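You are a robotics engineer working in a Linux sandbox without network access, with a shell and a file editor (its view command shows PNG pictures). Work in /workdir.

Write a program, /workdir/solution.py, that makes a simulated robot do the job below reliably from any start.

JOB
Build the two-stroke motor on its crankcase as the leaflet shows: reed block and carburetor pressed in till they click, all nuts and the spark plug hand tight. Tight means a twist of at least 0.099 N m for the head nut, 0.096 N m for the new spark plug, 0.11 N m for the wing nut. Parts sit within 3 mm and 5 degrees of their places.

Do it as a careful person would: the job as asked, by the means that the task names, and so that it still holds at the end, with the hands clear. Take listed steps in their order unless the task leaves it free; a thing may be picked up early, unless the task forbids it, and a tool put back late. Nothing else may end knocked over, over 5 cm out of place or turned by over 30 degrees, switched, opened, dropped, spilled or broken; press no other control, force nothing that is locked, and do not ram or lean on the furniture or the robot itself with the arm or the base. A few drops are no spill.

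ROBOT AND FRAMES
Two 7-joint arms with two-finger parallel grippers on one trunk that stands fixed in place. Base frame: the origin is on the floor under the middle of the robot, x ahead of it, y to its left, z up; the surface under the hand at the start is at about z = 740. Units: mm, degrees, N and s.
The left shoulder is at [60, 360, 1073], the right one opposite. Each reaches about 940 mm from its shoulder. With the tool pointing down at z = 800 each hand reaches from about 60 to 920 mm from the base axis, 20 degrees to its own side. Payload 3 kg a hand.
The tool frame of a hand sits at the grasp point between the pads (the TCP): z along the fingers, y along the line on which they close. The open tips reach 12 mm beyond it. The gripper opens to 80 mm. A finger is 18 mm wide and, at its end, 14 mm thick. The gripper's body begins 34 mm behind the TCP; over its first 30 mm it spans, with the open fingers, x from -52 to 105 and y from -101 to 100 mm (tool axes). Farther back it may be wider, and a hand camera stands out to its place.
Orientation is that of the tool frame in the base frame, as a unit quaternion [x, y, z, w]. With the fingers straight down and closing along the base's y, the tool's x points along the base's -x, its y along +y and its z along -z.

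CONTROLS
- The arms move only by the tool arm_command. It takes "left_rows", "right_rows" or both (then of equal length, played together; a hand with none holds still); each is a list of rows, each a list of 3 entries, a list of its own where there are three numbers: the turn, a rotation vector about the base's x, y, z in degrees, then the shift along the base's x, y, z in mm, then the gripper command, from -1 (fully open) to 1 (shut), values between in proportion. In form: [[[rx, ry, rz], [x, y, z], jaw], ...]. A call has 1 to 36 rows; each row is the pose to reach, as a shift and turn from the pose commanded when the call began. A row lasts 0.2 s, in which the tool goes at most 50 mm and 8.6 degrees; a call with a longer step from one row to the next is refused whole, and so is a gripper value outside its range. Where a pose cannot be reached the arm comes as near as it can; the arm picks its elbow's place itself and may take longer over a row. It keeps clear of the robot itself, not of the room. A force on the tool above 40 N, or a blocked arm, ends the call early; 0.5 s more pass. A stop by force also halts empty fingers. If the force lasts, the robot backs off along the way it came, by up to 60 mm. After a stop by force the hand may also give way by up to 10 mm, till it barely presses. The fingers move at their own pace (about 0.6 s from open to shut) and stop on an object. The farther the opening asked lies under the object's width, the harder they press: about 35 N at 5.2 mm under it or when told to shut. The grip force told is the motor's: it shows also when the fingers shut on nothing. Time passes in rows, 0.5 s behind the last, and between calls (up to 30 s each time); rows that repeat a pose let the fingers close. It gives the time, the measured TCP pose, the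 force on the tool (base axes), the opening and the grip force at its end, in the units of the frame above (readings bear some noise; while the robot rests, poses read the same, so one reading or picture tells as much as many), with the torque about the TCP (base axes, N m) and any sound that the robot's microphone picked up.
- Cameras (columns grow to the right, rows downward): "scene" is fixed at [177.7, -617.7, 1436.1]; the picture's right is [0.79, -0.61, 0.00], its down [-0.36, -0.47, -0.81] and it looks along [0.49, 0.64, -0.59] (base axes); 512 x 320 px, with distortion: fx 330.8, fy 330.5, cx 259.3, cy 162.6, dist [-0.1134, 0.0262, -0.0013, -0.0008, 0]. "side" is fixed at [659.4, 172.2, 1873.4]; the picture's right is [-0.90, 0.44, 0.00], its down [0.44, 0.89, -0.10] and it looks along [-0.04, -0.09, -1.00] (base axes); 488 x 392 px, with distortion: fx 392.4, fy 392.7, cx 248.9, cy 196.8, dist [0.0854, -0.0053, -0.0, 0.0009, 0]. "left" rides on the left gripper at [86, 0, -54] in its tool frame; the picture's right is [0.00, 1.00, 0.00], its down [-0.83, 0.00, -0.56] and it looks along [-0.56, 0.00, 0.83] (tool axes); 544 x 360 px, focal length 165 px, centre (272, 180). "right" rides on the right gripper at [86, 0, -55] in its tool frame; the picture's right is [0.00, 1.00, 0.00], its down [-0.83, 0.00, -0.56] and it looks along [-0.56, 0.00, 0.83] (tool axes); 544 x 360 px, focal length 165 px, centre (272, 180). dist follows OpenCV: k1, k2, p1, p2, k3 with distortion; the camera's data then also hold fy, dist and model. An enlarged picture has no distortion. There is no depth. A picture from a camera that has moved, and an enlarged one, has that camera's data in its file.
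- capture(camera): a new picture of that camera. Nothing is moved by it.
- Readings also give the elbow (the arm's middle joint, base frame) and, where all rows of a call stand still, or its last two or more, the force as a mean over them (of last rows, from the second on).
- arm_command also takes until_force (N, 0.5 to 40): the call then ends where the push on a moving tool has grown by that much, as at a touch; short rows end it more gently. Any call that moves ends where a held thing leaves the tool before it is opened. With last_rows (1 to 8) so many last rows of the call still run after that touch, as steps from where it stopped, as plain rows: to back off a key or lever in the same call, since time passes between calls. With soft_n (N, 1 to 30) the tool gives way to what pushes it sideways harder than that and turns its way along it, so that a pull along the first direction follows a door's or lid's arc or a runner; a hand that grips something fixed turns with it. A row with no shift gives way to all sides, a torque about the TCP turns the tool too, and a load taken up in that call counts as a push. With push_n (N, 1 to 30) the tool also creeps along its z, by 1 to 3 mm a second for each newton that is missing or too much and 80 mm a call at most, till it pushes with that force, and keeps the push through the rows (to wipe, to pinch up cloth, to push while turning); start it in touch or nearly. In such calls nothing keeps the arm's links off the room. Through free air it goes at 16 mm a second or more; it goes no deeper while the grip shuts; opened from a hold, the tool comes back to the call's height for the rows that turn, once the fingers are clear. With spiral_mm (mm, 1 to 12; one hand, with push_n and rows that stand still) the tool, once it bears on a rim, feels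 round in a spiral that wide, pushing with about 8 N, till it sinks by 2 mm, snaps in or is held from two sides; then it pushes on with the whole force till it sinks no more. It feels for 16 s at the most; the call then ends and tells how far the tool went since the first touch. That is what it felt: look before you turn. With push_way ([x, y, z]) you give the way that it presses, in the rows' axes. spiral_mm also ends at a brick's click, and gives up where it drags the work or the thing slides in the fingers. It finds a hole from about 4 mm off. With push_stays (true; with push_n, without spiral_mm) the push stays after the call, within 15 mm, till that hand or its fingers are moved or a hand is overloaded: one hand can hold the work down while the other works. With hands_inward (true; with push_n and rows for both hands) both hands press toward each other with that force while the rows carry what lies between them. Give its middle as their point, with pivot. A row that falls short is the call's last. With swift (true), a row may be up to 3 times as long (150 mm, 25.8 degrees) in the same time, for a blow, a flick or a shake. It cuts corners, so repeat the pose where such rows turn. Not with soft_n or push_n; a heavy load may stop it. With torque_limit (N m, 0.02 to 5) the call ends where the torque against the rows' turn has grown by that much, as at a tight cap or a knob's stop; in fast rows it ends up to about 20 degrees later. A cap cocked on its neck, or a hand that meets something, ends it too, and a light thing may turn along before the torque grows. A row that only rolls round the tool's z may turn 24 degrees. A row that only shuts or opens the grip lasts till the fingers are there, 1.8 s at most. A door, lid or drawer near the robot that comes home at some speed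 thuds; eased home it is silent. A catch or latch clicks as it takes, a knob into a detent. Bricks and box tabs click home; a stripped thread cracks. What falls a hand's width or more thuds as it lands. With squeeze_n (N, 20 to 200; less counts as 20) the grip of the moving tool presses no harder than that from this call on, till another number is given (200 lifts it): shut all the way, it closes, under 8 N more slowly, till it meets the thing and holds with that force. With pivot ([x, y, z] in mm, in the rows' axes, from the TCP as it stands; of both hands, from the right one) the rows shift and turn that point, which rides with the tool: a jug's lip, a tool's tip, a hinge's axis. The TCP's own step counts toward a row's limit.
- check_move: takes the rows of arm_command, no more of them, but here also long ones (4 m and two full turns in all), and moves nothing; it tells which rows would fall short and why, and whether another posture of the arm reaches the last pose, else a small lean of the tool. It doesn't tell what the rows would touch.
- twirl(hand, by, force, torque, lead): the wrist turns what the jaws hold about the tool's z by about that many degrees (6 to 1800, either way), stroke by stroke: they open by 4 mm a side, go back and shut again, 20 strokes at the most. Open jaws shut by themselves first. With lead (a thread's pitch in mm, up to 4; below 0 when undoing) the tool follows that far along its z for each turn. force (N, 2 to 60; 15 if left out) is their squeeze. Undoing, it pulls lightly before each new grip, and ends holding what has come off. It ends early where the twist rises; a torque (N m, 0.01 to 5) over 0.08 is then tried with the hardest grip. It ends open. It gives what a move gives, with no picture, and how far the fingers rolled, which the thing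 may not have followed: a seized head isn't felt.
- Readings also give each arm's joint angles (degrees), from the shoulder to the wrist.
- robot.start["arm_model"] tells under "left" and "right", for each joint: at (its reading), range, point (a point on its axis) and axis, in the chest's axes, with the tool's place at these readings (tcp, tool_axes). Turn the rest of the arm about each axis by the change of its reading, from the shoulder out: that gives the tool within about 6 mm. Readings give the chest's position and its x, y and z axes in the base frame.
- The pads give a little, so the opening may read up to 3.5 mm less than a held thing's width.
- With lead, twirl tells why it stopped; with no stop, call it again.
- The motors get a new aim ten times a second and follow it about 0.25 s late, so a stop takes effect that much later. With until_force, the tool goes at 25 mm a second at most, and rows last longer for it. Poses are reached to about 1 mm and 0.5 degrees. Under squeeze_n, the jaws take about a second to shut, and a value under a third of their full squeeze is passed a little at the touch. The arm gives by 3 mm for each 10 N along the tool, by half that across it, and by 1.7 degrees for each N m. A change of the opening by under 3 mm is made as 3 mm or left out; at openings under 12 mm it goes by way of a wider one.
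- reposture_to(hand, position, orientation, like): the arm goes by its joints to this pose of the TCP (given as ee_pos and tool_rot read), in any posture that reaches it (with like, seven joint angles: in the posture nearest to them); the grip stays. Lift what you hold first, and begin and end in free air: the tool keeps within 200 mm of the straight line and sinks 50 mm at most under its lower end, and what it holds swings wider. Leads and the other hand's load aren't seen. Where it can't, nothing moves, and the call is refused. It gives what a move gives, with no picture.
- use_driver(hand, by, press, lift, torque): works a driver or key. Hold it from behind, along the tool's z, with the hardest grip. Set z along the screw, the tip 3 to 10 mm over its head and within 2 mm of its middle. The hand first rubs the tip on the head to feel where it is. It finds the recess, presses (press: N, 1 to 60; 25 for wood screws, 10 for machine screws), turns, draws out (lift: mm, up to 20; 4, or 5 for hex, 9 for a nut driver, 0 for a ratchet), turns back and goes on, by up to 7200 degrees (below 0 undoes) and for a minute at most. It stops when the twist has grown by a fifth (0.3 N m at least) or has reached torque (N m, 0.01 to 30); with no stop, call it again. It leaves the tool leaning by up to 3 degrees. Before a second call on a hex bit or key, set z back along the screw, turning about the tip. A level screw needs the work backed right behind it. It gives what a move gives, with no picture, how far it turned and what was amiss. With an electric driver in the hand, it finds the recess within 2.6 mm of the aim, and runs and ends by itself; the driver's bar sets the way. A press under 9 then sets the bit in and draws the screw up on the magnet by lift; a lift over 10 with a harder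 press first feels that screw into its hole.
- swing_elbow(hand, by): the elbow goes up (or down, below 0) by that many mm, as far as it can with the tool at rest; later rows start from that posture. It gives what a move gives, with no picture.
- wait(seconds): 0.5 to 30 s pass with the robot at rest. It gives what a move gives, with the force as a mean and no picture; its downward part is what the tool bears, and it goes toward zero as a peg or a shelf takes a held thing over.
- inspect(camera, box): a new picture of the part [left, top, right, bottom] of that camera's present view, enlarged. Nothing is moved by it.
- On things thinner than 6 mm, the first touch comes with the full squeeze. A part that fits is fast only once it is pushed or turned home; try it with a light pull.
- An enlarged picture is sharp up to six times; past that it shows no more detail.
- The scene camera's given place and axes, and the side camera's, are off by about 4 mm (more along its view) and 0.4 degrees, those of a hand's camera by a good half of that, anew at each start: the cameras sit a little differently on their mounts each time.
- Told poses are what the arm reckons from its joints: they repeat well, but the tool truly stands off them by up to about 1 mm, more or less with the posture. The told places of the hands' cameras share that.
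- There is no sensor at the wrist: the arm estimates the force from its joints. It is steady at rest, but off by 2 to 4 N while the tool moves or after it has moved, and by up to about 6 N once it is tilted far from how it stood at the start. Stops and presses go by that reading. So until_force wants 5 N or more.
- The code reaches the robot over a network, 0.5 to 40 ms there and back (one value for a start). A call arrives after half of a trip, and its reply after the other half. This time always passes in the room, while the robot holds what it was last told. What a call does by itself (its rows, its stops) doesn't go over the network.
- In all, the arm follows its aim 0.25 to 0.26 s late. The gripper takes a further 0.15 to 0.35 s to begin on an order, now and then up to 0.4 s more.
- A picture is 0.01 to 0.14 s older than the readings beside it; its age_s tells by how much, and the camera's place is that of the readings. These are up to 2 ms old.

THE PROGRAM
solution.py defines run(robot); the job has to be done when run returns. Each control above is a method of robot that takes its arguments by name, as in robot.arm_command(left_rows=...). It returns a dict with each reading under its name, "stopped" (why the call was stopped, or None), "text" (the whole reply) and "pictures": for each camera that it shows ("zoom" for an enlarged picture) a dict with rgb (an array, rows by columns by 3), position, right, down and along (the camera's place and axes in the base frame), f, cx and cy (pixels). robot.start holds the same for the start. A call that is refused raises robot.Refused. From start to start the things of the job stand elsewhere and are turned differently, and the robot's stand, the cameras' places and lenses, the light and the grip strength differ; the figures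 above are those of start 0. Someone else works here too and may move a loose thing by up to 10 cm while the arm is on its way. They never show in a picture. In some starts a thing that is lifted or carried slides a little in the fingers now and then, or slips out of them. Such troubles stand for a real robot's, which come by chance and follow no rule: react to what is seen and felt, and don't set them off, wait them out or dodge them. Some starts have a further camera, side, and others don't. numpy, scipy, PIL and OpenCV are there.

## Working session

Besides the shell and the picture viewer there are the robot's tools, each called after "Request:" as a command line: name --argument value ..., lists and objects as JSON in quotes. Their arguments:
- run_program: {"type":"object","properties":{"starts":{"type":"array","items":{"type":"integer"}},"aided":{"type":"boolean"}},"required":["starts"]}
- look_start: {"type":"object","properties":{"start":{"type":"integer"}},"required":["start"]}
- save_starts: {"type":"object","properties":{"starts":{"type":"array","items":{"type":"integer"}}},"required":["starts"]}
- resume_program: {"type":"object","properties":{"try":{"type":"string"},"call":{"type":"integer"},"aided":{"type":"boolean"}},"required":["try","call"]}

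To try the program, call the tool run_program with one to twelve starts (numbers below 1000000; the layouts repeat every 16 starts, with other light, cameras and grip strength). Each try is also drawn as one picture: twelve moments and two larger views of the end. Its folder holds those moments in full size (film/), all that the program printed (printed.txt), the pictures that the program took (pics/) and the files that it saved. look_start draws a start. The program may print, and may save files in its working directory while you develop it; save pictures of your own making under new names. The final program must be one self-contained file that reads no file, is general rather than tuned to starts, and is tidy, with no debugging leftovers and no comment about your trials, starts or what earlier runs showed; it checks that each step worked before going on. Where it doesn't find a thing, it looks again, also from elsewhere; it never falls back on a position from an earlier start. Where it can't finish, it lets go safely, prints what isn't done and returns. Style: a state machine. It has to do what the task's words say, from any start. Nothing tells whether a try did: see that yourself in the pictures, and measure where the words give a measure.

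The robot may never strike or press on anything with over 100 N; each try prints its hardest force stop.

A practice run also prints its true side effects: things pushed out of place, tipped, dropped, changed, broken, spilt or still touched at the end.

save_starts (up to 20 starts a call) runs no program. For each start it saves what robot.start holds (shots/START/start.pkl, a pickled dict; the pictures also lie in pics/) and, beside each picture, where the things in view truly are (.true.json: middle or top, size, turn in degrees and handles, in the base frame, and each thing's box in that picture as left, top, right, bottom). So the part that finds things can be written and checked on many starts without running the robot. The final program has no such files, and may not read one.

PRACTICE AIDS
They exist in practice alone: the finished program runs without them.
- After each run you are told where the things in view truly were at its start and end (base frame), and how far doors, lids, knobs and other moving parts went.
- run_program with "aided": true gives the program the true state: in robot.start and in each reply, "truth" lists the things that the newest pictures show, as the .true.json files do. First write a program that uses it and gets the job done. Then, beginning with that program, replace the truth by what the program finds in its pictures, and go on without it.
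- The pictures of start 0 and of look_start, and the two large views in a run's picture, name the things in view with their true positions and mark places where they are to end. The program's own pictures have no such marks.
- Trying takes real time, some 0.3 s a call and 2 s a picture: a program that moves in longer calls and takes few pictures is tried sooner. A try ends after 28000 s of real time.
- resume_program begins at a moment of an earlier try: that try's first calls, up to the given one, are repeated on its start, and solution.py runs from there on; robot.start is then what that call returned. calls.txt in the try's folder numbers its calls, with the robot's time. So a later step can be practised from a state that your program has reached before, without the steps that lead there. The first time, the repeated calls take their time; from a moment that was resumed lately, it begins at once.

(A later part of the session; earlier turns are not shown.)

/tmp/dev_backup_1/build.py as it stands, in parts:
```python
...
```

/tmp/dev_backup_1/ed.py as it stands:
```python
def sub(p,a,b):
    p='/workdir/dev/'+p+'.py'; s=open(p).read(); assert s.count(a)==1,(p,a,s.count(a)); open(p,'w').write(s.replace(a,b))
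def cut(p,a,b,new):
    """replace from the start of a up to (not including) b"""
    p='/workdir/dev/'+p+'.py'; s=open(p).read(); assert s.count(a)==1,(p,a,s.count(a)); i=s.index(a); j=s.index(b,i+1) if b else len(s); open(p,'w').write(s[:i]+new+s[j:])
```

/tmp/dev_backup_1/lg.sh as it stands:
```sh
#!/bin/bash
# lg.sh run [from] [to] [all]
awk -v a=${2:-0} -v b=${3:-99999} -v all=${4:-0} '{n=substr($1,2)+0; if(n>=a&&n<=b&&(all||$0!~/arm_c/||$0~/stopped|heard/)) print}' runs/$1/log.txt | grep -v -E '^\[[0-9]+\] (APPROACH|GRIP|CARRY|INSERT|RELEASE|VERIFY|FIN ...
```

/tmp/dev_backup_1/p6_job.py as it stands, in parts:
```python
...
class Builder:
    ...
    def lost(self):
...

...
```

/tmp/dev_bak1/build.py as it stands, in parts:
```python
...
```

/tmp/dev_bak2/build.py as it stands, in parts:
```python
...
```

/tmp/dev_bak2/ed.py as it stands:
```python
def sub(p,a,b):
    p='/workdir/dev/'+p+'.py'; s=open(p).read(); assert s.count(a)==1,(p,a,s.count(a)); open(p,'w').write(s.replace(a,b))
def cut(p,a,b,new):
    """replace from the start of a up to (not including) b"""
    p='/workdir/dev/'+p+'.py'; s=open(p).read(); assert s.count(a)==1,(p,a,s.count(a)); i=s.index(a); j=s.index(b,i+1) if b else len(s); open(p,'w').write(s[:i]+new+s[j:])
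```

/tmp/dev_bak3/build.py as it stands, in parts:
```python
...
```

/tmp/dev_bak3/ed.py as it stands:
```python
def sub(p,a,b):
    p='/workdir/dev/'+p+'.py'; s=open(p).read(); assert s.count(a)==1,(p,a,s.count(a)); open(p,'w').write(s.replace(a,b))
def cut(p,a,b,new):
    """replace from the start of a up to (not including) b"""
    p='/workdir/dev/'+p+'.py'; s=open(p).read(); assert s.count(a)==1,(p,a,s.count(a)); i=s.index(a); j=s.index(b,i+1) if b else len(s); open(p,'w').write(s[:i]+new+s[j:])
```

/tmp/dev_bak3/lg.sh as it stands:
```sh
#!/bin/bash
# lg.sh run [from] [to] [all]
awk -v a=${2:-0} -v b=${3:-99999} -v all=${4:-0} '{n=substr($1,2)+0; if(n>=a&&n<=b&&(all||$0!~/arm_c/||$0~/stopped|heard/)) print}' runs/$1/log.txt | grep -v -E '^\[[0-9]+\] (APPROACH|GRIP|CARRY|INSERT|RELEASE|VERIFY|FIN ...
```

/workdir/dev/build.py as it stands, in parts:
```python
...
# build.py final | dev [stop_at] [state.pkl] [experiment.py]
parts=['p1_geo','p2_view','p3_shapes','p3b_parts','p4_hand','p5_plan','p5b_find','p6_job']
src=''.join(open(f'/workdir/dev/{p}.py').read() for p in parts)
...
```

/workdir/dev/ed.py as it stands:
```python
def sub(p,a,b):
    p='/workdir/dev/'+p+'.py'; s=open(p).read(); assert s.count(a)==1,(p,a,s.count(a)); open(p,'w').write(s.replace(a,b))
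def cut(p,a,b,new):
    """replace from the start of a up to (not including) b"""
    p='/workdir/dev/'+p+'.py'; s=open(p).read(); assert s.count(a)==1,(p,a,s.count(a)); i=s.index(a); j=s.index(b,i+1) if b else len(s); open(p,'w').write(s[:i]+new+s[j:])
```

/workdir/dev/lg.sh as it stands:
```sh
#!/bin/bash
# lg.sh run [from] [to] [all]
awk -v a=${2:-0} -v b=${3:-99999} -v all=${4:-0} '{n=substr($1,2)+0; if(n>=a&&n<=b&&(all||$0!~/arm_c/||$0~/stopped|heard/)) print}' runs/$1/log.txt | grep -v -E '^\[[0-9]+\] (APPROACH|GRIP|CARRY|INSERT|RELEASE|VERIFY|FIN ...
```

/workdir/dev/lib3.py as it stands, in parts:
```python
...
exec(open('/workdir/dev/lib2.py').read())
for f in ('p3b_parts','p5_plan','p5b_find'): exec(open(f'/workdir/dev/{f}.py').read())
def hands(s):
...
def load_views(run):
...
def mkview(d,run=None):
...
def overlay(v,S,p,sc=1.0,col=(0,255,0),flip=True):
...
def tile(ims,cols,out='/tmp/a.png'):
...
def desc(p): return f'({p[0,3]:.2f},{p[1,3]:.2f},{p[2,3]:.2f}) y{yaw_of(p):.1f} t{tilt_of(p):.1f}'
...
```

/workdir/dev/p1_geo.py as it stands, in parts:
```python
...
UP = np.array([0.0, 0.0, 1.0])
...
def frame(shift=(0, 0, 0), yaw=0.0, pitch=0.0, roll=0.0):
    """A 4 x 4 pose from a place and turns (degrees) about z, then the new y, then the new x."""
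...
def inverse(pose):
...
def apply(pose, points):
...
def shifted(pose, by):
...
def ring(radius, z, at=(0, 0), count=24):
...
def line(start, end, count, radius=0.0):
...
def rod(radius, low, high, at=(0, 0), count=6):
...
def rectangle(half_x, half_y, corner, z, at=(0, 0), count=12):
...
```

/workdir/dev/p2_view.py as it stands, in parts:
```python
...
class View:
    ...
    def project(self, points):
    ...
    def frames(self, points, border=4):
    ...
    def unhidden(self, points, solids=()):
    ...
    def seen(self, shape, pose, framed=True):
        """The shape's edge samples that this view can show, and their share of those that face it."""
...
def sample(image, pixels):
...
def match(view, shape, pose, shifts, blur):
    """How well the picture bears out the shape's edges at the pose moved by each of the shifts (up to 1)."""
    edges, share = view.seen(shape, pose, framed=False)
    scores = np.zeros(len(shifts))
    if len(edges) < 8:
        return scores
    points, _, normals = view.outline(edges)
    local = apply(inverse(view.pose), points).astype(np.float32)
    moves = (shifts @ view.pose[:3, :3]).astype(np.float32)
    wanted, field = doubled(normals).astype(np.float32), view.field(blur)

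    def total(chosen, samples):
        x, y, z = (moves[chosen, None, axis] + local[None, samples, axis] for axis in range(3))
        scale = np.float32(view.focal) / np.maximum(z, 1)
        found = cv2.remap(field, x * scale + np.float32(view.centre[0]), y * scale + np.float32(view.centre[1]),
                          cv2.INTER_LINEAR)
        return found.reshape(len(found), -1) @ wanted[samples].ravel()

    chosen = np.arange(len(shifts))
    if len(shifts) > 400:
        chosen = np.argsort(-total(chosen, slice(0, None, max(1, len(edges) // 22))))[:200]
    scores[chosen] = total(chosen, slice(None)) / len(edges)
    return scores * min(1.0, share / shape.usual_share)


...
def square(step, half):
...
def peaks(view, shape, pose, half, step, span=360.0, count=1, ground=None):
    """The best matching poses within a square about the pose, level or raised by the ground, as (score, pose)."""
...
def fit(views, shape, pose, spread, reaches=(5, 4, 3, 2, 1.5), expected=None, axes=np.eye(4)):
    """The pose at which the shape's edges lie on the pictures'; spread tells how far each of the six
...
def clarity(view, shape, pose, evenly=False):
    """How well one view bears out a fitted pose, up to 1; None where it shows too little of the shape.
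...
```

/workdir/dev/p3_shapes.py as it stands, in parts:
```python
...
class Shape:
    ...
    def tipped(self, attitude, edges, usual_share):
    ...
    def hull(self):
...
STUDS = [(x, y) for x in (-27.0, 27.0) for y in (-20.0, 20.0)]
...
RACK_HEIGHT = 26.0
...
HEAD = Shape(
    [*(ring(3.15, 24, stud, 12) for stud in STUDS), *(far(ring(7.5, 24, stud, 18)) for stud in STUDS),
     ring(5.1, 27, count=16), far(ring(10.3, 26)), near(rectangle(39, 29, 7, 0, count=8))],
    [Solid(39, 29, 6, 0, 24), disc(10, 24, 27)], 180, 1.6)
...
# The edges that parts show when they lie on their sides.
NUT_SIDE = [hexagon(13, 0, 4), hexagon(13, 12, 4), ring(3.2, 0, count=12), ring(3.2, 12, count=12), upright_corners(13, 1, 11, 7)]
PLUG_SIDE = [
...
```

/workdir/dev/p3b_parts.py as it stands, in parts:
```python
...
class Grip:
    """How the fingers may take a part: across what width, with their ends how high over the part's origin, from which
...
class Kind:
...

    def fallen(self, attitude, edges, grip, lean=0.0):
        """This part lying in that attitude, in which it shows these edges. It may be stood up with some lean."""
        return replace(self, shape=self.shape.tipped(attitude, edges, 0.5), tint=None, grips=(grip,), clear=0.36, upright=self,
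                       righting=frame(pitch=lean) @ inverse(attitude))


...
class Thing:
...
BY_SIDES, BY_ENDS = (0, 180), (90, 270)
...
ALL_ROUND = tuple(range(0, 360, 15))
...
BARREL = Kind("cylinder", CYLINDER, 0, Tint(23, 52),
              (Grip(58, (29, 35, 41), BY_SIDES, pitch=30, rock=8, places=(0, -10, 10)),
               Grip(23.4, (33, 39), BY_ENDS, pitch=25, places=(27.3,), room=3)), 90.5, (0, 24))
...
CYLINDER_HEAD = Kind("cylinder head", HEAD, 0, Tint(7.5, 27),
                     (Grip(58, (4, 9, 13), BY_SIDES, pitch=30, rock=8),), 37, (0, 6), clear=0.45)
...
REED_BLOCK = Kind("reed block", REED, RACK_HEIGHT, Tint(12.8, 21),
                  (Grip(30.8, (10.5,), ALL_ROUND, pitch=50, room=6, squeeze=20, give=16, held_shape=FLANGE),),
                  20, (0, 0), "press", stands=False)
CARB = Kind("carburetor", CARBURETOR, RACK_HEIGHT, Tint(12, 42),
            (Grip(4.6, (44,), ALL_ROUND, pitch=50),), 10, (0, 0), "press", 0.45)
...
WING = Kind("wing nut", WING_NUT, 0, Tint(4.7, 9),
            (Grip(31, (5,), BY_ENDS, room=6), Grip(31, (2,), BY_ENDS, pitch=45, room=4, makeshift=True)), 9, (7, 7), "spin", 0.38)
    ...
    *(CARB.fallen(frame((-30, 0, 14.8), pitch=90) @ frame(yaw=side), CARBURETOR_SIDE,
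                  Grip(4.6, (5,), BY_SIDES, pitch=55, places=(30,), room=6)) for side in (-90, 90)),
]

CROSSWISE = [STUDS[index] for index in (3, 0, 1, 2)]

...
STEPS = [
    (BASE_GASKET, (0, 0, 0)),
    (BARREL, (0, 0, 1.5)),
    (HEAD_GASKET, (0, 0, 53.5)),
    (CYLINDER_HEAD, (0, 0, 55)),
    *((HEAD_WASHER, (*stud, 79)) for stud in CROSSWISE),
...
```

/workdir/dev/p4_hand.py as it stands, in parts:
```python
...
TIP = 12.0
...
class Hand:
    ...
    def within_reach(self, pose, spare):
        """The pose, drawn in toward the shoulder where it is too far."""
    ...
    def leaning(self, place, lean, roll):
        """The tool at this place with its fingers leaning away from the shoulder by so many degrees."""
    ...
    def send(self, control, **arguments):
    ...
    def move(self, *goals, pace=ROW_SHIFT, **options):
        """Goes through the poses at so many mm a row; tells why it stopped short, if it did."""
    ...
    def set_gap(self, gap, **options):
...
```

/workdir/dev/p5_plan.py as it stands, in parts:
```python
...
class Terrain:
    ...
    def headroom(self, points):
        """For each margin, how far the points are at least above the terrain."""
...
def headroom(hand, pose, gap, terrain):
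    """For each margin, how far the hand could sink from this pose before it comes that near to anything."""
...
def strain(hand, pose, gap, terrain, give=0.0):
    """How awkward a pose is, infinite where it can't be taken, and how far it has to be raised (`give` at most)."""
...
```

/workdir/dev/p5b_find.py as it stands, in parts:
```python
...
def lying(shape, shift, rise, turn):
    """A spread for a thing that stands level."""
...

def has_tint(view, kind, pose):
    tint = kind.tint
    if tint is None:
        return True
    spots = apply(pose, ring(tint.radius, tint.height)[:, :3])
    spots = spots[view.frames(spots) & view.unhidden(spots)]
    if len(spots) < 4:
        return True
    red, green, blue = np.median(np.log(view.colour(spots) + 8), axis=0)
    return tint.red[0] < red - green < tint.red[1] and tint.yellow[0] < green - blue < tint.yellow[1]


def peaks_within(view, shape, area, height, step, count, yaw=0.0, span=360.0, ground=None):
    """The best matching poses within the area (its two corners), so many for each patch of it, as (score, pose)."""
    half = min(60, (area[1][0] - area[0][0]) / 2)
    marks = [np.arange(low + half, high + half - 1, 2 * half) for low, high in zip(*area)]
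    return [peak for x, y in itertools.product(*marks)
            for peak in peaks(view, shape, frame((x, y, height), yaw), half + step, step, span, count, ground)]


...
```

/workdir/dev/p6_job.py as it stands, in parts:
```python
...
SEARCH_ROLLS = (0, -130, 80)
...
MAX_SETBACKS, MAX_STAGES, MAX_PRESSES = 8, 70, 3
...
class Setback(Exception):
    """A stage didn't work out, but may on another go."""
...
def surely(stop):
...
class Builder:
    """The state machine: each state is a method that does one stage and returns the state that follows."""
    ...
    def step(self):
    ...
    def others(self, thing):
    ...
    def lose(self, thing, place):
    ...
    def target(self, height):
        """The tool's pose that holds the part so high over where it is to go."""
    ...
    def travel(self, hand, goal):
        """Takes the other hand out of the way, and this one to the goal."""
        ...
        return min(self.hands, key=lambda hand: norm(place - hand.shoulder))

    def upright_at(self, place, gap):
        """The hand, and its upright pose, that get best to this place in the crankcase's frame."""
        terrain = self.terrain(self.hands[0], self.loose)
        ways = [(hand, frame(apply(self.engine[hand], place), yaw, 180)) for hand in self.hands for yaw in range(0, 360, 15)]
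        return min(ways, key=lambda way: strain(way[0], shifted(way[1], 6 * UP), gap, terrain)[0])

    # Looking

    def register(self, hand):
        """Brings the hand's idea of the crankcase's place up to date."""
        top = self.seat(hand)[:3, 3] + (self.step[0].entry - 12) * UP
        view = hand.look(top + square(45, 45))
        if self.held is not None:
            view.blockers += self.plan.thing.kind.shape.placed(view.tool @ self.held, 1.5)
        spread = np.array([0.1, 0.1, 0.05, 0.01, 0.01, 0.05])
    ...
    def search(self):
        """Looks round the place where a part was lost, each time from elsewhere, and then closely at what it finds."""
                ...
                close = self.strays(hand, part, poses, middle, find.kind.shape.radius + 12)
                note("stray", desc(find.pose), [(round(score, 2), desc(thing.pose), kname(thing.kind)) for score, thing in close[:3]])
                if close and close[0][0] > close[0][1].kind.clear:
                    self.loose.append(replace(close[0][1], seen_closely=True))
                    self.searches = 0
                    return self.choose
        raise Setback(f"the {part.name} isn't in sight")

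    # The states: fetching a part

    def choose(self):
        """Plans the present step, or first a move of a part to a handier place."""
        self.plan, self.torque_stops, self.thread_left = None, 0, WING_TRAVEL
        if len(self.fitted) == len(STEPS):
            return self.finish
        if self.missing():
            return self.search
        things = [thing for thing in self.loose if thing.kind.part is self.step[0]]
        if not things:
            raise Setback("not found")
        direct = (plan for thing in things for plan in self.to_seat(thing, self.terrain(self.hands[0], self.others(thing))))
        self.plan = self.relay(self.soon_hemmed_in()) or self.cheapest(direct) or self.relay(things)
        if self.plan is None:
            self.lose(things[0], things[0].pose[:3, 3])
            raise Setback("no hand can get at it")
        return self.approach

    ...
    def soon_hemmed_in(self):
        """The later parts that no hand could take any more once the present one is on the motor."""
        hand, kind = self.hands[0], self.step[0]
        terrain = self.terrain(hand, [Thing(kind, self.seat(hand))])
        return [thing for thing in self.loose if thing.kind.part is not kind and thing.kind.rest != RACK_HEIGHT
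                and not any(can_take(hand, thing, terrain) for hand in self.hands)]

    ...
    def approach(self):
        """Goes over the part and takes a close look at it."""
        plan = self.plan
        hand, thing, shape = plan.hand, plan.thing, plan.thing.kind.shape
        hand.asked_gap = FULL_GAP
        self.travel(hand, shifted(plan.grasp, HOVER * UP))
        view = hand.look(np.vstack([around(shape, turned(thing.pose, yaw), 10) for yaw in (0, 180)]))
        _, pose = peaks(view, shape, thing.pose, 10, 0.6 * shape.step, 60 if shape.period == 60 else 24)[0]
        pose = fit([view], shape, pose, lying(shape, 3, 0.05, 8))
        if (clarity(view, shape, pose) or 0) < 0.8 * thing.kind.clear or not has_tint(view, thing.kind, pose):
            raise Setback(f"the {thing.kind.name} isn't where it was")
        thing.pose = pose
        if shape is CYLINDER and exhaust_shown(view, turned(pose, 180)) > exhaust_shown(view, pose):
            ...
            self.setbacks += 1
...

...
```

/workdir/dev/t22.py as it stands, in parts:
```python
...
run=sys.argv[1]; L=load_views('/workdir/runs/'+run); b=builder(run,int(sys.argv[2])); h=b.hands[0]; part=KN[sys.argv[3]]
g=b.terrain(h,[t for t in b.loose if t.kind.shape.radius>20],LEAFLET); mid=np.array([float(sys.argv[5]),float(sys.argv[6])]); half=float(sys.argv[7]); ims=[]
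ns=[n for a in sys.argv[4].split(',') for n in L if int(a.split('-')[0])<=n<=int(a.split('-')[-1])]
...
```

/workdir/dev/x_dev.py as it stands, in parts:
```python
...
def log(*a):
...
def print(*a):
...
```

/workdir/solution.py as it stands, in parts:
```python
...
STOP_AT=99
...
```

```bash
cd /workdir; ls runs/055_start125/pics | grep -E "^11[5-8]"; python - <<'EOF'
import cv2,glob,numpy as np
a=cv2.imread(glob.glob('/workdir/runs/055_start117/f118_*')[0]); b=cv2.imread(glob.glob('/workdir/runs/055_start125/pics/117_left.png')[0]); c=cv2.imread(glob.glob('/workdir/runs/055_start125/pics/116_scene.png')[0])
c=cv2.resize(c[60:240,100:372],(544,360))
cv2.imwrite('/tmp/a.png',np.hstack([a,b,c]))
EOF
```

```text
118_zoom.json
118_zoom.pngTraceback (most recent call last):
  File "<stdin>", line 2, in <module>
IndexError: list index out of range
```

View /tmp/a.png

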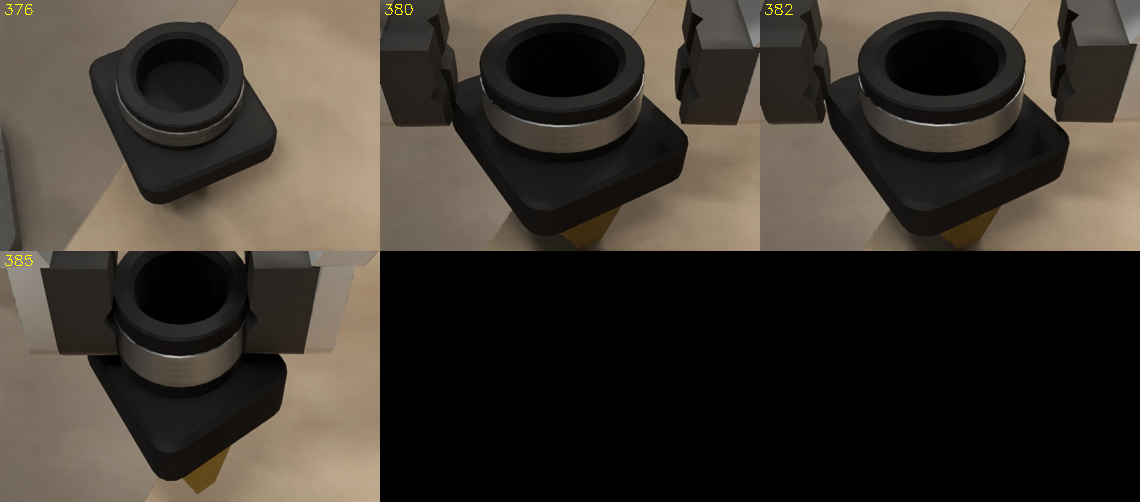

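```bash
cd /workdir; ls runs/055_start125/pics | grep -E "(left|scene).png" | head; python - <<'EOF'
import cv2,glob,numpy as np
a=cv2.imread(glob.glob('/workdir/runs/055_start117/f118_*')[0]); b=cv2.imread(sorted(glob.glob('/workdir/runs/055_start125/pics/*_left.png'))[1]); c=cv2.imread(sorted(glob.glob('/workdir/runs/055_start125/pics/*_scene.png'))[1])
c=cv2.resize(c[60:240,100:372],(544,360))
cv2.imwrite('/tmp/b.png',np.hstack([a,b,c]))
EOF
```

```text
000_left.png
000_scene.png
138_scene.png
139_left.png
420_scene.png
438_scene.png
456_scene.png
474_scene.png
492_scene.png
510_scene.png
```

View /tmp/b.png

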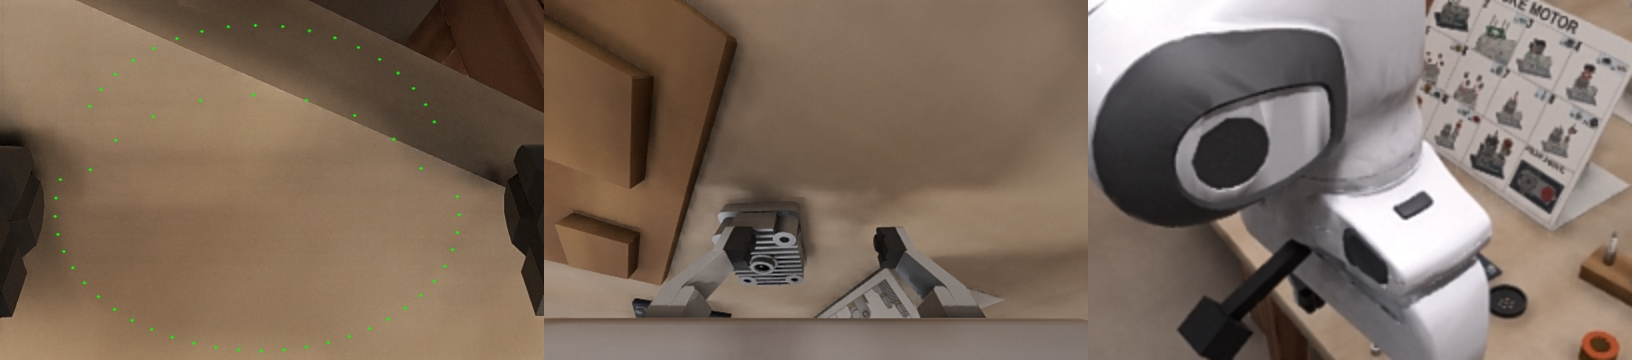

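```bash
cd /workdir; dev/lg.sh 055_start113 112 128 1 | cut -c1-260; python - <<'EOF'
import cv2,glob,numpy as np
fs=sorted(glob.glob('/workdir/runs/055_start113/pics/*_left.png')); print(fs)
exec(open('/workdir/dev/lib3.py').read())
L=load_views('/workdir/runs/055_start113'); ns=[n for n in L if n>122]; print(ns)
v=mkview(L[ns[0]][3]); px=v.project(np.array([852,386,769.]))
im=cv2.getRectSubPix(np.ascontiguousarray(v.rgb[:,:,::-1].astype(np.uint8)),(544,360),tuple(map(float,px)))
cv2.imwrite('/tmp/b.png',np.hstack([cv2.imread(fs[1]),im]))
EOF
```

```text
[112] fit 22 seen_on_guide GASKET (734.27,80.14,873.66) y89.8 t0.3 moved [-0.15 0.15 0.13 -0.25 0.11 -0.12] [0.74]
[112] NOTE verify [0.15 0.15 0.13] [-0.25 0.11 -0.12] 0.74
[112] TRUTH ('base gasket', [735.0, 80.0, 821.0], 90.0, 0, [820.0, 822.0]) ('head gasket', [735.0, 80.0, 874.0], -90.0, 0, [874.0, 875.0])
[112] CHOOSE cylinder head 3
[112] plan left 3 (826.17,396.32,739.83) y68.1 t0.0 hold (0.00,0.00,16.00) y0.0 t0.0 rock 0.0 yaw 0.0 rel 0.0 spot False cylinder head -> cylinder head 58 
[113] arm_c l 24 [826.3, 396.4, 830.5] F [-0.3, -1.3, 1.2] M [0.2, 0.05, 0.02] gap 80.1 0.0 t 222.3 q [16, -30, 31] 
[114] fit 23 approach HEAD (826.93,396.71,739.81) y68.1 t0.0 moved [-0.2 0.38 -0.02 -0. 0. -0.05] [0.74]
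[115] arm_c l 1 [826.3, 396.2, 830.5] F [-0.3, -1.4, 1.4] M [0.19, 0.06, 0.03] gap 73.1 0.1 t 224.2 q [16, -30, 31] 
[116] arm_c l 2 [826.7, 396.9, 790.6] F [-0.4, 0.2, 1.9] M [-0.05, -0.01, 0.09] gap 73.1 0.2 t 225.1 q [15, -29, 31] 
[117] arm_c l 9 {'until_force': 10} [827.1, 396.7, 756.2] F [0.9, -0.5, 0.2] M [0.15, 0.22, 0.04] gap 73.1 0.1 t 227.5 q [14, -28, 31] 
[118] fit 24 grip HEAD (827.13,396.88,739.74) y68.1 t0.0 moved [0.2 0.17 -0.08 -0. 0. -0.01] [0.66]
[119] arm_c l 1 {'squeeze_n': 200.0} [826.6, 396.5, 755.6] F [0.8, -1.1, -0.2] M [0.18, 0.24, 0.06] gap 57.7 43.7 t 229.2 q [14, -28, 31] 
[119] NOTE before [-0.73 -0.22 16.35] plan [0. 0. 16.]
[120] arm_c l 5 [826.6, 396.9, 780.5] F [0.3, -1.1, -0.3] M [0.05, 0.14, -0.05] gap 57.7 43.7 t 230.8 q [14, -28, 31] 
[121] fit 25 study_hold HEAD (826.42,397.15,764.62) y68.1 t0.2 moved [-0.1 -0.1 0.59 -0.15 0.13 0.01] [0.64]
[121] NOTE held [-0.6 0.06 15.76] slid [0.13 0.06 -0.59] [-0.07 0.19 -0.01] 0.64
[122] arm_c l 26 [827.1, 396.8, 911.7] F [-0.6, -0.1, -0.6] M [-0.07, 0.1, 0.01] gap 5.9 0.2 t 232.7 q [17, -33, 29] stopped in row 4 (left hand): the held thing left the tool
[122] PRINT cylinder head: stopped in row 4 (left hand): the held thing left the tool
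[122] RECOVER cylinder head 3
[123] TRUTH ('head gasket', [735.0, 80.0, 874.0], -90.0, 0, [874.0, 875.0]) ('cylinder head', [852.0, 386.0, 769.0], -112.0, 90, [740.0, 798.0]) ('head washer', [638.0, 451.0, 760.0], -103.0, 0, [758.0, 762.0]) ('head washer', [62
[124] TRUTH ('head gasket', [735.0, 80.0, 874.0], -90.0, 0, [874.0, 875.0]) ('cylinder head', [852.0, 386.0, 769.0], -112.0, 90, [740.0, 798.0]) ('head washer', [638.0, 451.0, 760.0], -103.0, 0, [758.0, 762.0]) ('head washer', [62
[125] arm_c l 4 [826.9, 396.4, 961.8] F [-0.8, -0.1, 0.7] M [-0.07, -0.04, -0.01] gap 0.0 33.4 t 234.1 q [16, -34, 27] 
[125] CHOOSE cylinder head 3
[125] SEARCH cylinder head 3
[126] arm_c l 11 [826.5, 396.2, 1000.1] F [-0.5, 0.2, 0.6] M [-0.06, 0.05, -0.2] gap 79.8 0.1 t 237.0 q [10, -23, 18] 
['/workdir/runs/055_start113/pics/000_left.png', '/workdir/runs/055_start113/pics/148_left.png']
[130, 135, 149]
```

View /tmp/b.png

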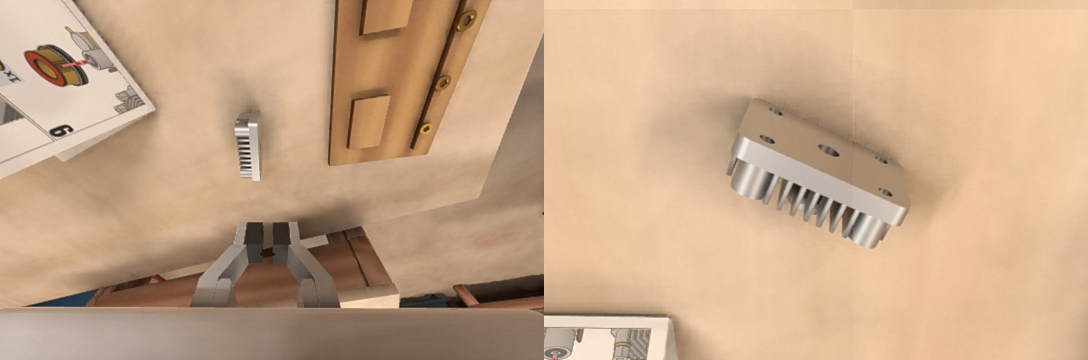

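```bash
cd /workdir; python - <<'EOF'
import glob,re,ast,numpy as np
for f in sorted(glob.glob('runs/0[3-5]*/log.txt')):
    L=open(f).read().split('\n'); plan=None; last=None
    for i,l in enumerate(L):
        if ' plan ' in l and 'NOTE' not in l: plan=l
        if 'arm_c' in l: last=l
        if 'PRINT' in l and ('left the tool' in l or 'slipped out' in l):
            name=l.split('PRINT ')[1].split(':')[0]
            p=[float(x) for x in re.search(r'\(([^)]*)\)',plan)[1].split(',')]
            tr=[x for x in L[i:i+8] if 'TRUTH' in x]; T=[]
            for t in tr:
                for m in re.finditer(r"\('([^']*)', (\[[^]]*\]), ([^,]*), ([^,]*), (\[[^]]*\])\)",t): T.append((m[1],ast.literal_eval(m[2]),m[4]))
            T=[t for t in T if t[0].split()[-1][:5]==name.split()[-1][:5]]
            T=list({str(t):t for t in T}.values())
            hand=re.search(r'(\[\d+\.\d, [^]]*\])',last)[1]
            print(f[5:-8],name,'row',re.findall(r'row (\d+)',l),'from',np.round(p),'hand',hand,[(t[1],t[2]) for t in T if not (t[1][2] in(901,909))][:4], 'BUILT' if any('is built' in x for x in L) else '')
EOF
```

```text
046_start108 head nut row ['3'] from [641.  -9. 741.] hand [754.9, 52.9, 961.3] [([755.0, 53.0, 915.0], '0'), ([680.0, -180.0, 746.0], '0'), ([671.0, -132.0, 746.0], '0'), ([628.0, -171.0, 746.0], '0')] BUILT
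046_start110 cylinder row ['4'] from [840. 241. 739.] hand [839.0, 241.7, 944.3] [([834.0, 248.0, 766.0], '0')] 
046_start110 washer row ['11'] from [631. 289. 757.] hand [674.3, 195.9, 951.1] [([646.0, 389.0, 760.0], '0'), ([667.0, 212.0, 742.0], '0'), ([639.0, 340.0, 760.0], '0')] 
046_start111 cylinder head row ['10'] from [842. 396. 739.] hand [780.8, 213.6, 962.0] [([812.0, 223.0, 754.0], '0')] 
046_start111 cylinder head row ['3'] from [812. 222. 739.] hand [812.4, 222.9, 884.2] [([817.0, 231.0, 754.0], '0')] 
046_start111 head nut row ['10'] from [ 565. -103.  740.] hand [672.9, 49.0, 960.5] [([646.0, -145.0, 746.0], '0'), ([654.0, -95.0, 747.0], '90'), ([734.0, -223.0, 746.0], '0')] 
046_start111 head nut row ['10'] from [ 646. -146.  740.] hand [692.8, 26.8, 960.8] [([677.0, -31.0, 752.0], '0'), ([654.0, -95.0, 747.0], '90'), ([734.0, -223.0, 746.0], '0')] 
046_start99 pleated filter row ['10'] from [ 740. -252.  739.] hand [737.2, -86.0, 984.3] [([738.0, -149.0, 754.0], '0')] BUILT
051_start0 head gasket row ['4'] from [658. 246. 760.] hand [659.5, 247.1, 932.3] [([714.0, 184.0, 749.0], '4'), ([653.0, 270.0, 760.0], '11')] 
051_start0 cylinder head row ['5'] from [777. 393. 740.] hand [776.5, 394.4, 789.8] [([776.0, 393.0, 754.0], '0')] 
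051_start6 base gasket row ['5'] from [861. 355. 739.] hand [860.4, 354.6, 788.8] [([676.0, 389.0, 761.0], '0'), ([706.0, 273.0, 761.0], '0')] 
051_start9 washer row [] from [642. 395. 758.] hand [642.2, 394.9, 795.5] [([642.0, 394.0, 760.0], '0'), ([663.0, 279.0, 752.0], '0'), ([634.0, 295.0, 760.0], '0'), ([630.0, 245.0, 760.0], '0')] 
055_start113 cylinder head row ['4'] from [826. 396. 740.] hand [827.1, 396.8, 911.7] [([852.0, 386.0, 769.0], '90')] 
```

```bash
cd /workdir; python - <<'EOF'
exec(open('/workdir/dev/ed.py').read())
cut('p5b_find',"def has_tint(view, kind, pose):","def peaks_within(",'''def has_tint(view, kind, pose):
    """Whether the part's top face has its colour, as far as a highlight lets that be seen."""
    tint = kind.tint
    if tint is None:
        return True
    spots = apply(pose, ring(tint.radius, tint.height)[:, :3])
    spots = spots[view.frames(spots) & view.unhidden(spots)]
    if len(spots) < 4:
        return True
    colour = np.median(view.colour(spots), axis=0)
    ratios, burnt_out = -np.diff(np.log(colour + 8)), colour[:2] > 240
    return all((low < ratio or burnt) and ratio < high for ratio, burnt, (low, high) in zip(ratios, burnt_out, (tint.red, tint.yellow)))


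''')
sub('p2_view',"""    if len(edges) < 8:
        return scores
    points, _, normals""","""    if len(edges) < 8 or len(shifts) == 0:
        return scores
    points, _, normals""")
sub('p6_job',"pose = fit([view], shape, pose, lying(shape, 3, 0.05, 8))\n        if (clarity","pose = fit([view], shape, pose, lying(shape, 3, 1.5 if shape.radius > 20 else 0.05, 8))\n        if (clarity")
sub('p3b_parts',"""20, (0, 0), "press", stands=False)""","""20, (0, 0), "press")""")
EOF
cat > /tmp/t36.py <<'EOF'
exec(open('/workdir/dev/lib3.py').read())
run='/workdir/runs/055_start113'; L=load_views(run); ims=[]
E=[rectangle(39,29,7,0,count=10),rectangle(39,29,7,8,count=10),*(ring(3.1,0,s,8) for s in STUDS),ring(5,0,count=10),*(rod(7.5,10,23,s,4) for s in STUDS),*(ring(7.5,24,s,12) for s in STUDS)]
S=HEAD.tipped(frame((0,12,29),roll=90),E,0.5)
for n in L:
    if n>122:
        v=mkview(L[n][3]); c,p=peaks(v,S,frame((852,386,740)),8,1.6)[0]; p=fit([v],S,p,lying(S,4,.02,8)); print(n,c,desc(p),clarity(v,S,p,True),v.seen(S,p)[1])
        if v.frames(p[None,:3,3])[0]:
            px=v.project(p[:3,3]+[0,0,29])*2; ims.append(cv2.getRectSubPix(overlay(v,S,p,2,flip=False),(540,440),tuple(map(float,px))))
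tile(ims,3)
EOF
python /tmp/t36.py
```

```text
130 0.38121966560288234 (849.29,386.86,740.00) y68.0 t0.0 0.4941354102661803 0.46534653465346537
135 0.48691657185554504 (849.42,386.80,740.00) y67.9 t0.0 0.4591624458283773 0.504950495049505
149 0.4350845406551172 (849.68,386.79,740.00) y68.0 t0.0 0.3778984678337815 0.41089108910891087
```

View /tmp/a.png

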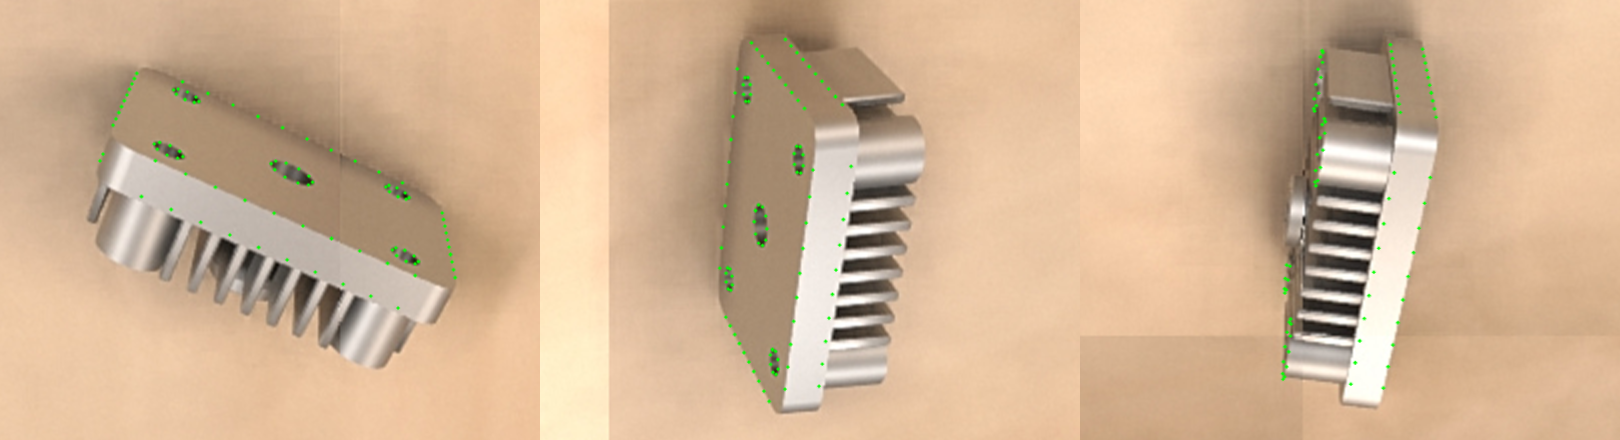

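```bash
cd /workdir; python - <<'EOF'
exec(open('/workdir/dev/ed.py').read())
sub('p3_shapes',"NUT_SIDE = [","""HEAD_SIDE = [rectangle(39, 29, 7, 0, count=10), rectangle(39, 29, 7, 8.5, count=10), ring(5, 0, count=12), ring(10.3, 26, count=12),
             *(ring(radius, z, stud, 10) for stud in STUDS for radius, z in ((3.1, 0), (7.5, 24)))]
NUT_SIDE = [""")
sub('p3b_parts','''    def fallen(self, attitude, edges, grip, lean=0.0):
        """This part lying in that attitude, in which it shows these edges. It may be stood up with some lean."""
        return replace(self, shape=self.shape.tipped(attitude, edges, 0.5), tint=None, grips=(grip,), clear=0.36, upright=self,
''','''    def fallen(self, attitude, edges, *grips, lean=0.0):
        """This part lying in that attitude, in which it shows these edges. It may be stood up with some lean;
        with no grips, it is tipped over onto its base."""
        return replace(self, shape=self.shape.tipped(attitude, edges, 0.5), tint=None, grips=grips, clear=0.36, upright=self,
''')
sub('p3b_parts',"""                  Grip(4.6, (5,), BY_SIDES, pitch=55, places=(30,), room=6)) for side in (-90, 90)),
""","""                  Grip(4.6, (5,), BY_SIDES, pitch=55, places=(30,), room=6)) for side in (-90, 90)),
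    CYLINDER_HEAD.fallen(frame((0, 12, 29), roll=90), HEAD_SIDE),
    CYLINDER_HEAD.fallen(frame((-12, 0, 39), pitch=90), HEAD_SIDE),
""")
cut('p6_job',"    def upright_at(self, place, gap):","    # Looking",'''    def easiest(self, ways, gap):
        """Of these hands and poses, the least awkward."""
        terrain = self.terrain(self.hands[0], self.loose)
        return min(ways, key=lambda way: strain(way[0], shifted(way[1], 6 * UP), gap, terrain)[0])

    def upright_at(self, place, gap):
        """The hand, and its upright pose, that get best to this place in the crankcase's frame."""
        return self.easiest([(hand, frame(apply(self.engine[hand], place), yaw, 180))
                             for hand in self.hands for yaw in ALL_ROUND], gap)

''')
sub('p6_job',"""            raise Setback("not found")
""","""            raise Setback("not found")
        if not things[0].kind.grips:
            return self.tip_over
""")
sub('p6_job',"""    # The states: fetching a part
""",'''    def tip_over(self):
        """Pushes a part that stands on its edge over onto its base, with the fingertips."""
        thing = next(thing for thing in self.loose if not thing.kind.grips)
        way = -(thing.pose @ inverse(thing.kind.righting))[:3, 2] * (1, 1, 0)
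        place = apply(thing.pose, (thing.kind.shape.hull[:, 2].max() + TIP - 10) * UP) - 38 * way
        hand, start = self.easiest([(hand, hand.leaning(place, lean, roll))
                                    for hand in self.hands for lean in (0, 15, 30) for roll in SEARCH_ROLLS], 0)
        self.travel(hand, shifted(start, 50 * UP))
        hand.set_gap(0)
        self.lose(thing, place + 80 * way)
        surely(hand.move(start, pace=5, until_force=8))
        hand.move(shifted(start, 58 * way), pace=4, until_force=15)
        surely(hand.move(shifted(hand.aim, 50 * UP)))
        return self.choose

    # The states: fetching a part
''')
sub('p6_job',"""        return [thing for thing in self.loose if thing.kind.part is not kind and thing.kind.rest != RACK_HEIGHT
""","""        return [thing for thing in self.loose if thing.kind.part is not kind and thing.kind.rest != RACK_HEIGHT and thing.kind.grips
""")
EOF
cat > dev/e6.py <<'EOF'

_all=list(STEPS); MAX_SETBACKS=4
_first=[0,1,2,3,4,5,8,9,12,13,14,15,16,17,18]; STOP_AT=15
DROPS={'cylinder head':'roll','head nut':'pitch','spark plug':'pitch','reed block':'pitch','carburetor':'pitch','wing nut':'pitch'}
STEPS[:]=[_all[i] for i in _first]+[s for i,s in enumerate(_all) if i not in _first]
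_carry=Builder.carry; _dropped=set(); _rng=[]
def carry(self):
    plan=self.plan; hand=plan.hand; name=plan.thing.kind.part.name
    if not _rng: _rng.append(np.random.default_rng(int(abs(self.engine[hand][0,3])*1000)))
    rng=_rng[0]
    if len(self.fitted) not in _dropped and plan.spot is None and name in DROPS:
        _dropped.add(len(self.fitted))
        goal=self.target(35); start=hand.pose; T=self.terrain(hand,self.others(plan.thing)); shape=plan.thing.kind.shape; best=None
        for k in range(400):
            p=(start+rng.uniform(0,0.6)*(goal-start))[:3,3]+rng.normal(0,15+k/6,3); p[2]=T.bench+1
            if T.headroom(p+square(6,shape.radius+12)+UP)[0]<0 or p[0]<540: continue
            ang=rng.choice([-1,1])*rng.uniform(60,90)
            part=frame(p,rng.uniform(0,360))@frame(**{DROPS[name]:ang}); pts=apply(part,shape.hull)
            part=shifted(part,(T.bench+10-pts[:,2].min())*UP); pose=part@inverse(self.held)
            c,raised=strain(hand,pose,80,T,45)
            if c<math.inf: best=shifted(pose,raised*UP); break
        if best is not None:
            self.travel(hand,best); hand.move(best)
            hand.set_gap(80); hand.send('wait',seconds=1); hand.move(shifted(hand.aim,60*UP)); hand.set_gap(0); hand.robot.capture(camera=hand.side)
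            log('FORCED DROP',name,best[:3,3],round(raised)); tr(self,name.split()[-1][:5])
            self.setbacks-=1
            raise Setback('dropped on purpose')
    return _carry(self)
carry.__name__='carry'
Builder.carry=carry
def give_up(self):
    kind=self.step[0]; log('SKIPPED',kind.name)
    if self.plan:
        h=self.plan.hand; self.held=None; h.move(h.within_reach(shifted(h.pose,60*UP),4)); h.set_gap(80)
    self.loose=[t for t in self.loose if t.kind.upright is not kind]
    if kind in (BARREL,CYLINDER_HEAD,REED_BLOCK,CARB,WING): return self.finish
    self.lost.pop(kind,None); self.fitted.append(Thing(kind,frame(self.step[1]))); self.stages=self.setbacks=self.searches=0; self.failed_plans=[]
    return self.choose
Builder.give_up=give_up
Builder.run_down=lambda self: None
EOF
python dev/t22.py 055_start113 112 "cylinder head" 130,135,149 826 396 120;  python dev/t22.py 055_start113 112 "cylinder head" 130,135,149 850 386 60 1
```

```text
[130] 9 [(0.74, 'F6', '(751.52,384.87,740.09) y-13.6 t0.0'), (0.73, 'F6', '(756.16,405.54,740.09) y-12.7 t0.0'), (0.68, 'F6', '(743.82,353.03,740.09) y-13.6 t0.0')]
[135] 9 [(0.48, 'F6', '(735.20,402.03,750.59) y166.4 t0.0'), (0.38, 'F6', '(834.35,374.98,765.03) y3.7 t0.0'), (0.31, 'F6', '(833.49,388.01,768.03) y3.7 t0.0')]
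[149] 9 [(0.41, 'F6', '(879.19,390.99,740.09) y-15.1 t0.0'), (0.37, 'F6', '(897.46,481.91,740.09) y-13.7 t0.0'), (0.37, 'F5', '(900.50,494.32,740.09) y76.3 t0.0')]
[130, 135, 149] 8 [(-0.32, 'F5', '(849.37,386.83,739.65) y68.0 t0.2')]
```

```bash
cd /workdir; python - <<'EOF'
exec(open('/workdir/dev/ed.py').read())
sub('p3b_parts',"    CYLINDER_HEAD.fallen(frame((-12, 0, 39), pitch=90), HEAD_SIDE),\n","")
sub('t22',"[t for t in b.loose if t.kind.shape.radius>20]","[t for t in b.loose if t.kind.shape.radius>20 and t.kind is not part]")
EOF
python dev/t22.py 055_start113 112 "cylinder head" 130,135,149 826 396 120;  python dev/t22.py 055_start113 112 "cylinder head" 130,135,149 850 386 60 1
```

```text
[130] 8 [(0.68, 'F5', '(752.95,390.92,740.09) y76.4 t0.0'), (0.66, 'F5', '(758.14,413.91,740.09) y77.1 t0.0'), (0.63, 'F5', '(732.97,308.31,740.09) y76.4 t0.0')]
[135] 9 [(0.45, 'F5', '(849.41,386.82,740.09) y67.9 t0.0'), (0.36, 'F5', '(835.44,358.89,740.09) y93.6 t0.0')]
[149] 8 []
[130, 135, 149] 10 [(0.41, 'F5', '(849.37,386.83,739.65) y68.0 t0.2'), (0.41, 'F5', '(849.36,386.81,739.62) y67.9 t0.2'), (0.41, 'F5', '(849.37,386.81,739.62) y68.0 t0.2')]
```

```bash
cd /workdir; cat > /tmp/t36.py <<'EOF'
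exec(open('/workdir/dev/lib3.py').read())
run='/workdir/runs/055_start113'; L=load_views(run); ims=[]
P=frame((849.37,386.83,739.65),68)@frame((0,12,29),roll=90)
for n in (130,135,149):
    v=mkview(L[n][3])
    for y in (29,27,25):
        xs,zs=np.meshgrid(np.arange(-45,45,.25),np.arange(-4,30,.25)); pts=apply(P,np.stack([xs,0*xs+y,zs],-1).reshape(-1,3))
        im=sample(v.rgb,v.project(pts).reshape(*xs.shape,2))[:,:,::-1].astype(np.uint8).copy()
        for x in range(-40,41,10): cv2.line(im,((x+45)*4,0),((x+45)*4,8),(0,0,255))
        ims.append(im)
tile(ims,3)
EOF
python /tmp/t36.py
```

```text
(no output)
```

View /tmp/a.png

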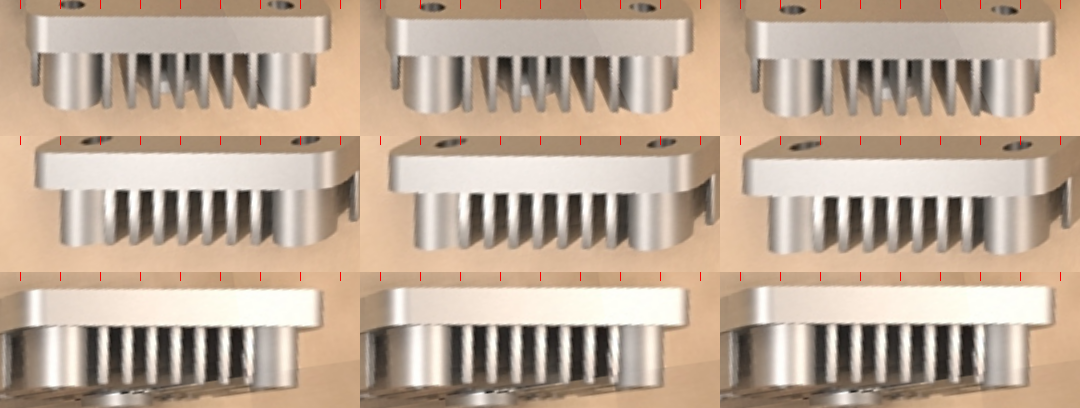

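```bash
cd /workdir; python - <<'EOF'
exec(open('/workdir/dev/ed.py').read())
cut('p3_shapes',"HEAD_SIDE = [","NUT_SIDE = [","""HEAD_SIDE = [rectangle(39, 29, 7, 0, count=10), rectangle(39, 29, 7, 9, count=10), ring(5, 0, count=10),
             *(ring(3.1, 0, stud, 6) for stud in STUDS),
             *(line((fin + face, 28.8, 11), (fin + face, 28.8, 22), 3) for fin in range(-18, 19, 6) for face in (-1.1, 1.1))]
""")
EOF
python dev/t22.py 055_start113 112 "cylinder head" 130,135,149 826 396 120;  python dev/t22.py 055_start113 112 "cylinder head" 130,135,149 850 386 60 1
```

```text
[130] 11 [(0.55, 'F5', '(849.28,386.86,740.09) y67.9 t0.0'), (0.37, 'F5', '(850.08,367.11,740.09) y-111.3 t0.0'), (0.37, 'F5', '(752.94,390.88,740.09) y76.4 t0.0')]
[135] 10 [(0.62, 'F5', '(849.47,387.29,740.09) y68.1 t0.0'), (0.46, 'F5', '(851.34,393.62,740.09) y63.6 t0.0')]
[149] 11 [(0.53, 'F5', '(851.88,393.97,740.09) y65.2 t0.0'), (0.5, 'F5', '(857.03,375.87,740.09) y-112.8 t0.0'), (0.47, 'F5', '(853.19,397.31,740.09) y63.7 t0.0')]
[130, 135, 149] 12 [(0.65, 'F5', '(849.37,386.64,738.90) y67.9 t0.3'), (0.65, 'F5', '(849.37,386.64,738.90) y67.9 t0.3'), (0.65, 'F5', '(849.37,386.64,738.90) y67.9 t0.3')]
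```

```bash
cd /workdir; python dev/build.py dev 99 - dev/e6.py
```

```text
2122 lines
```

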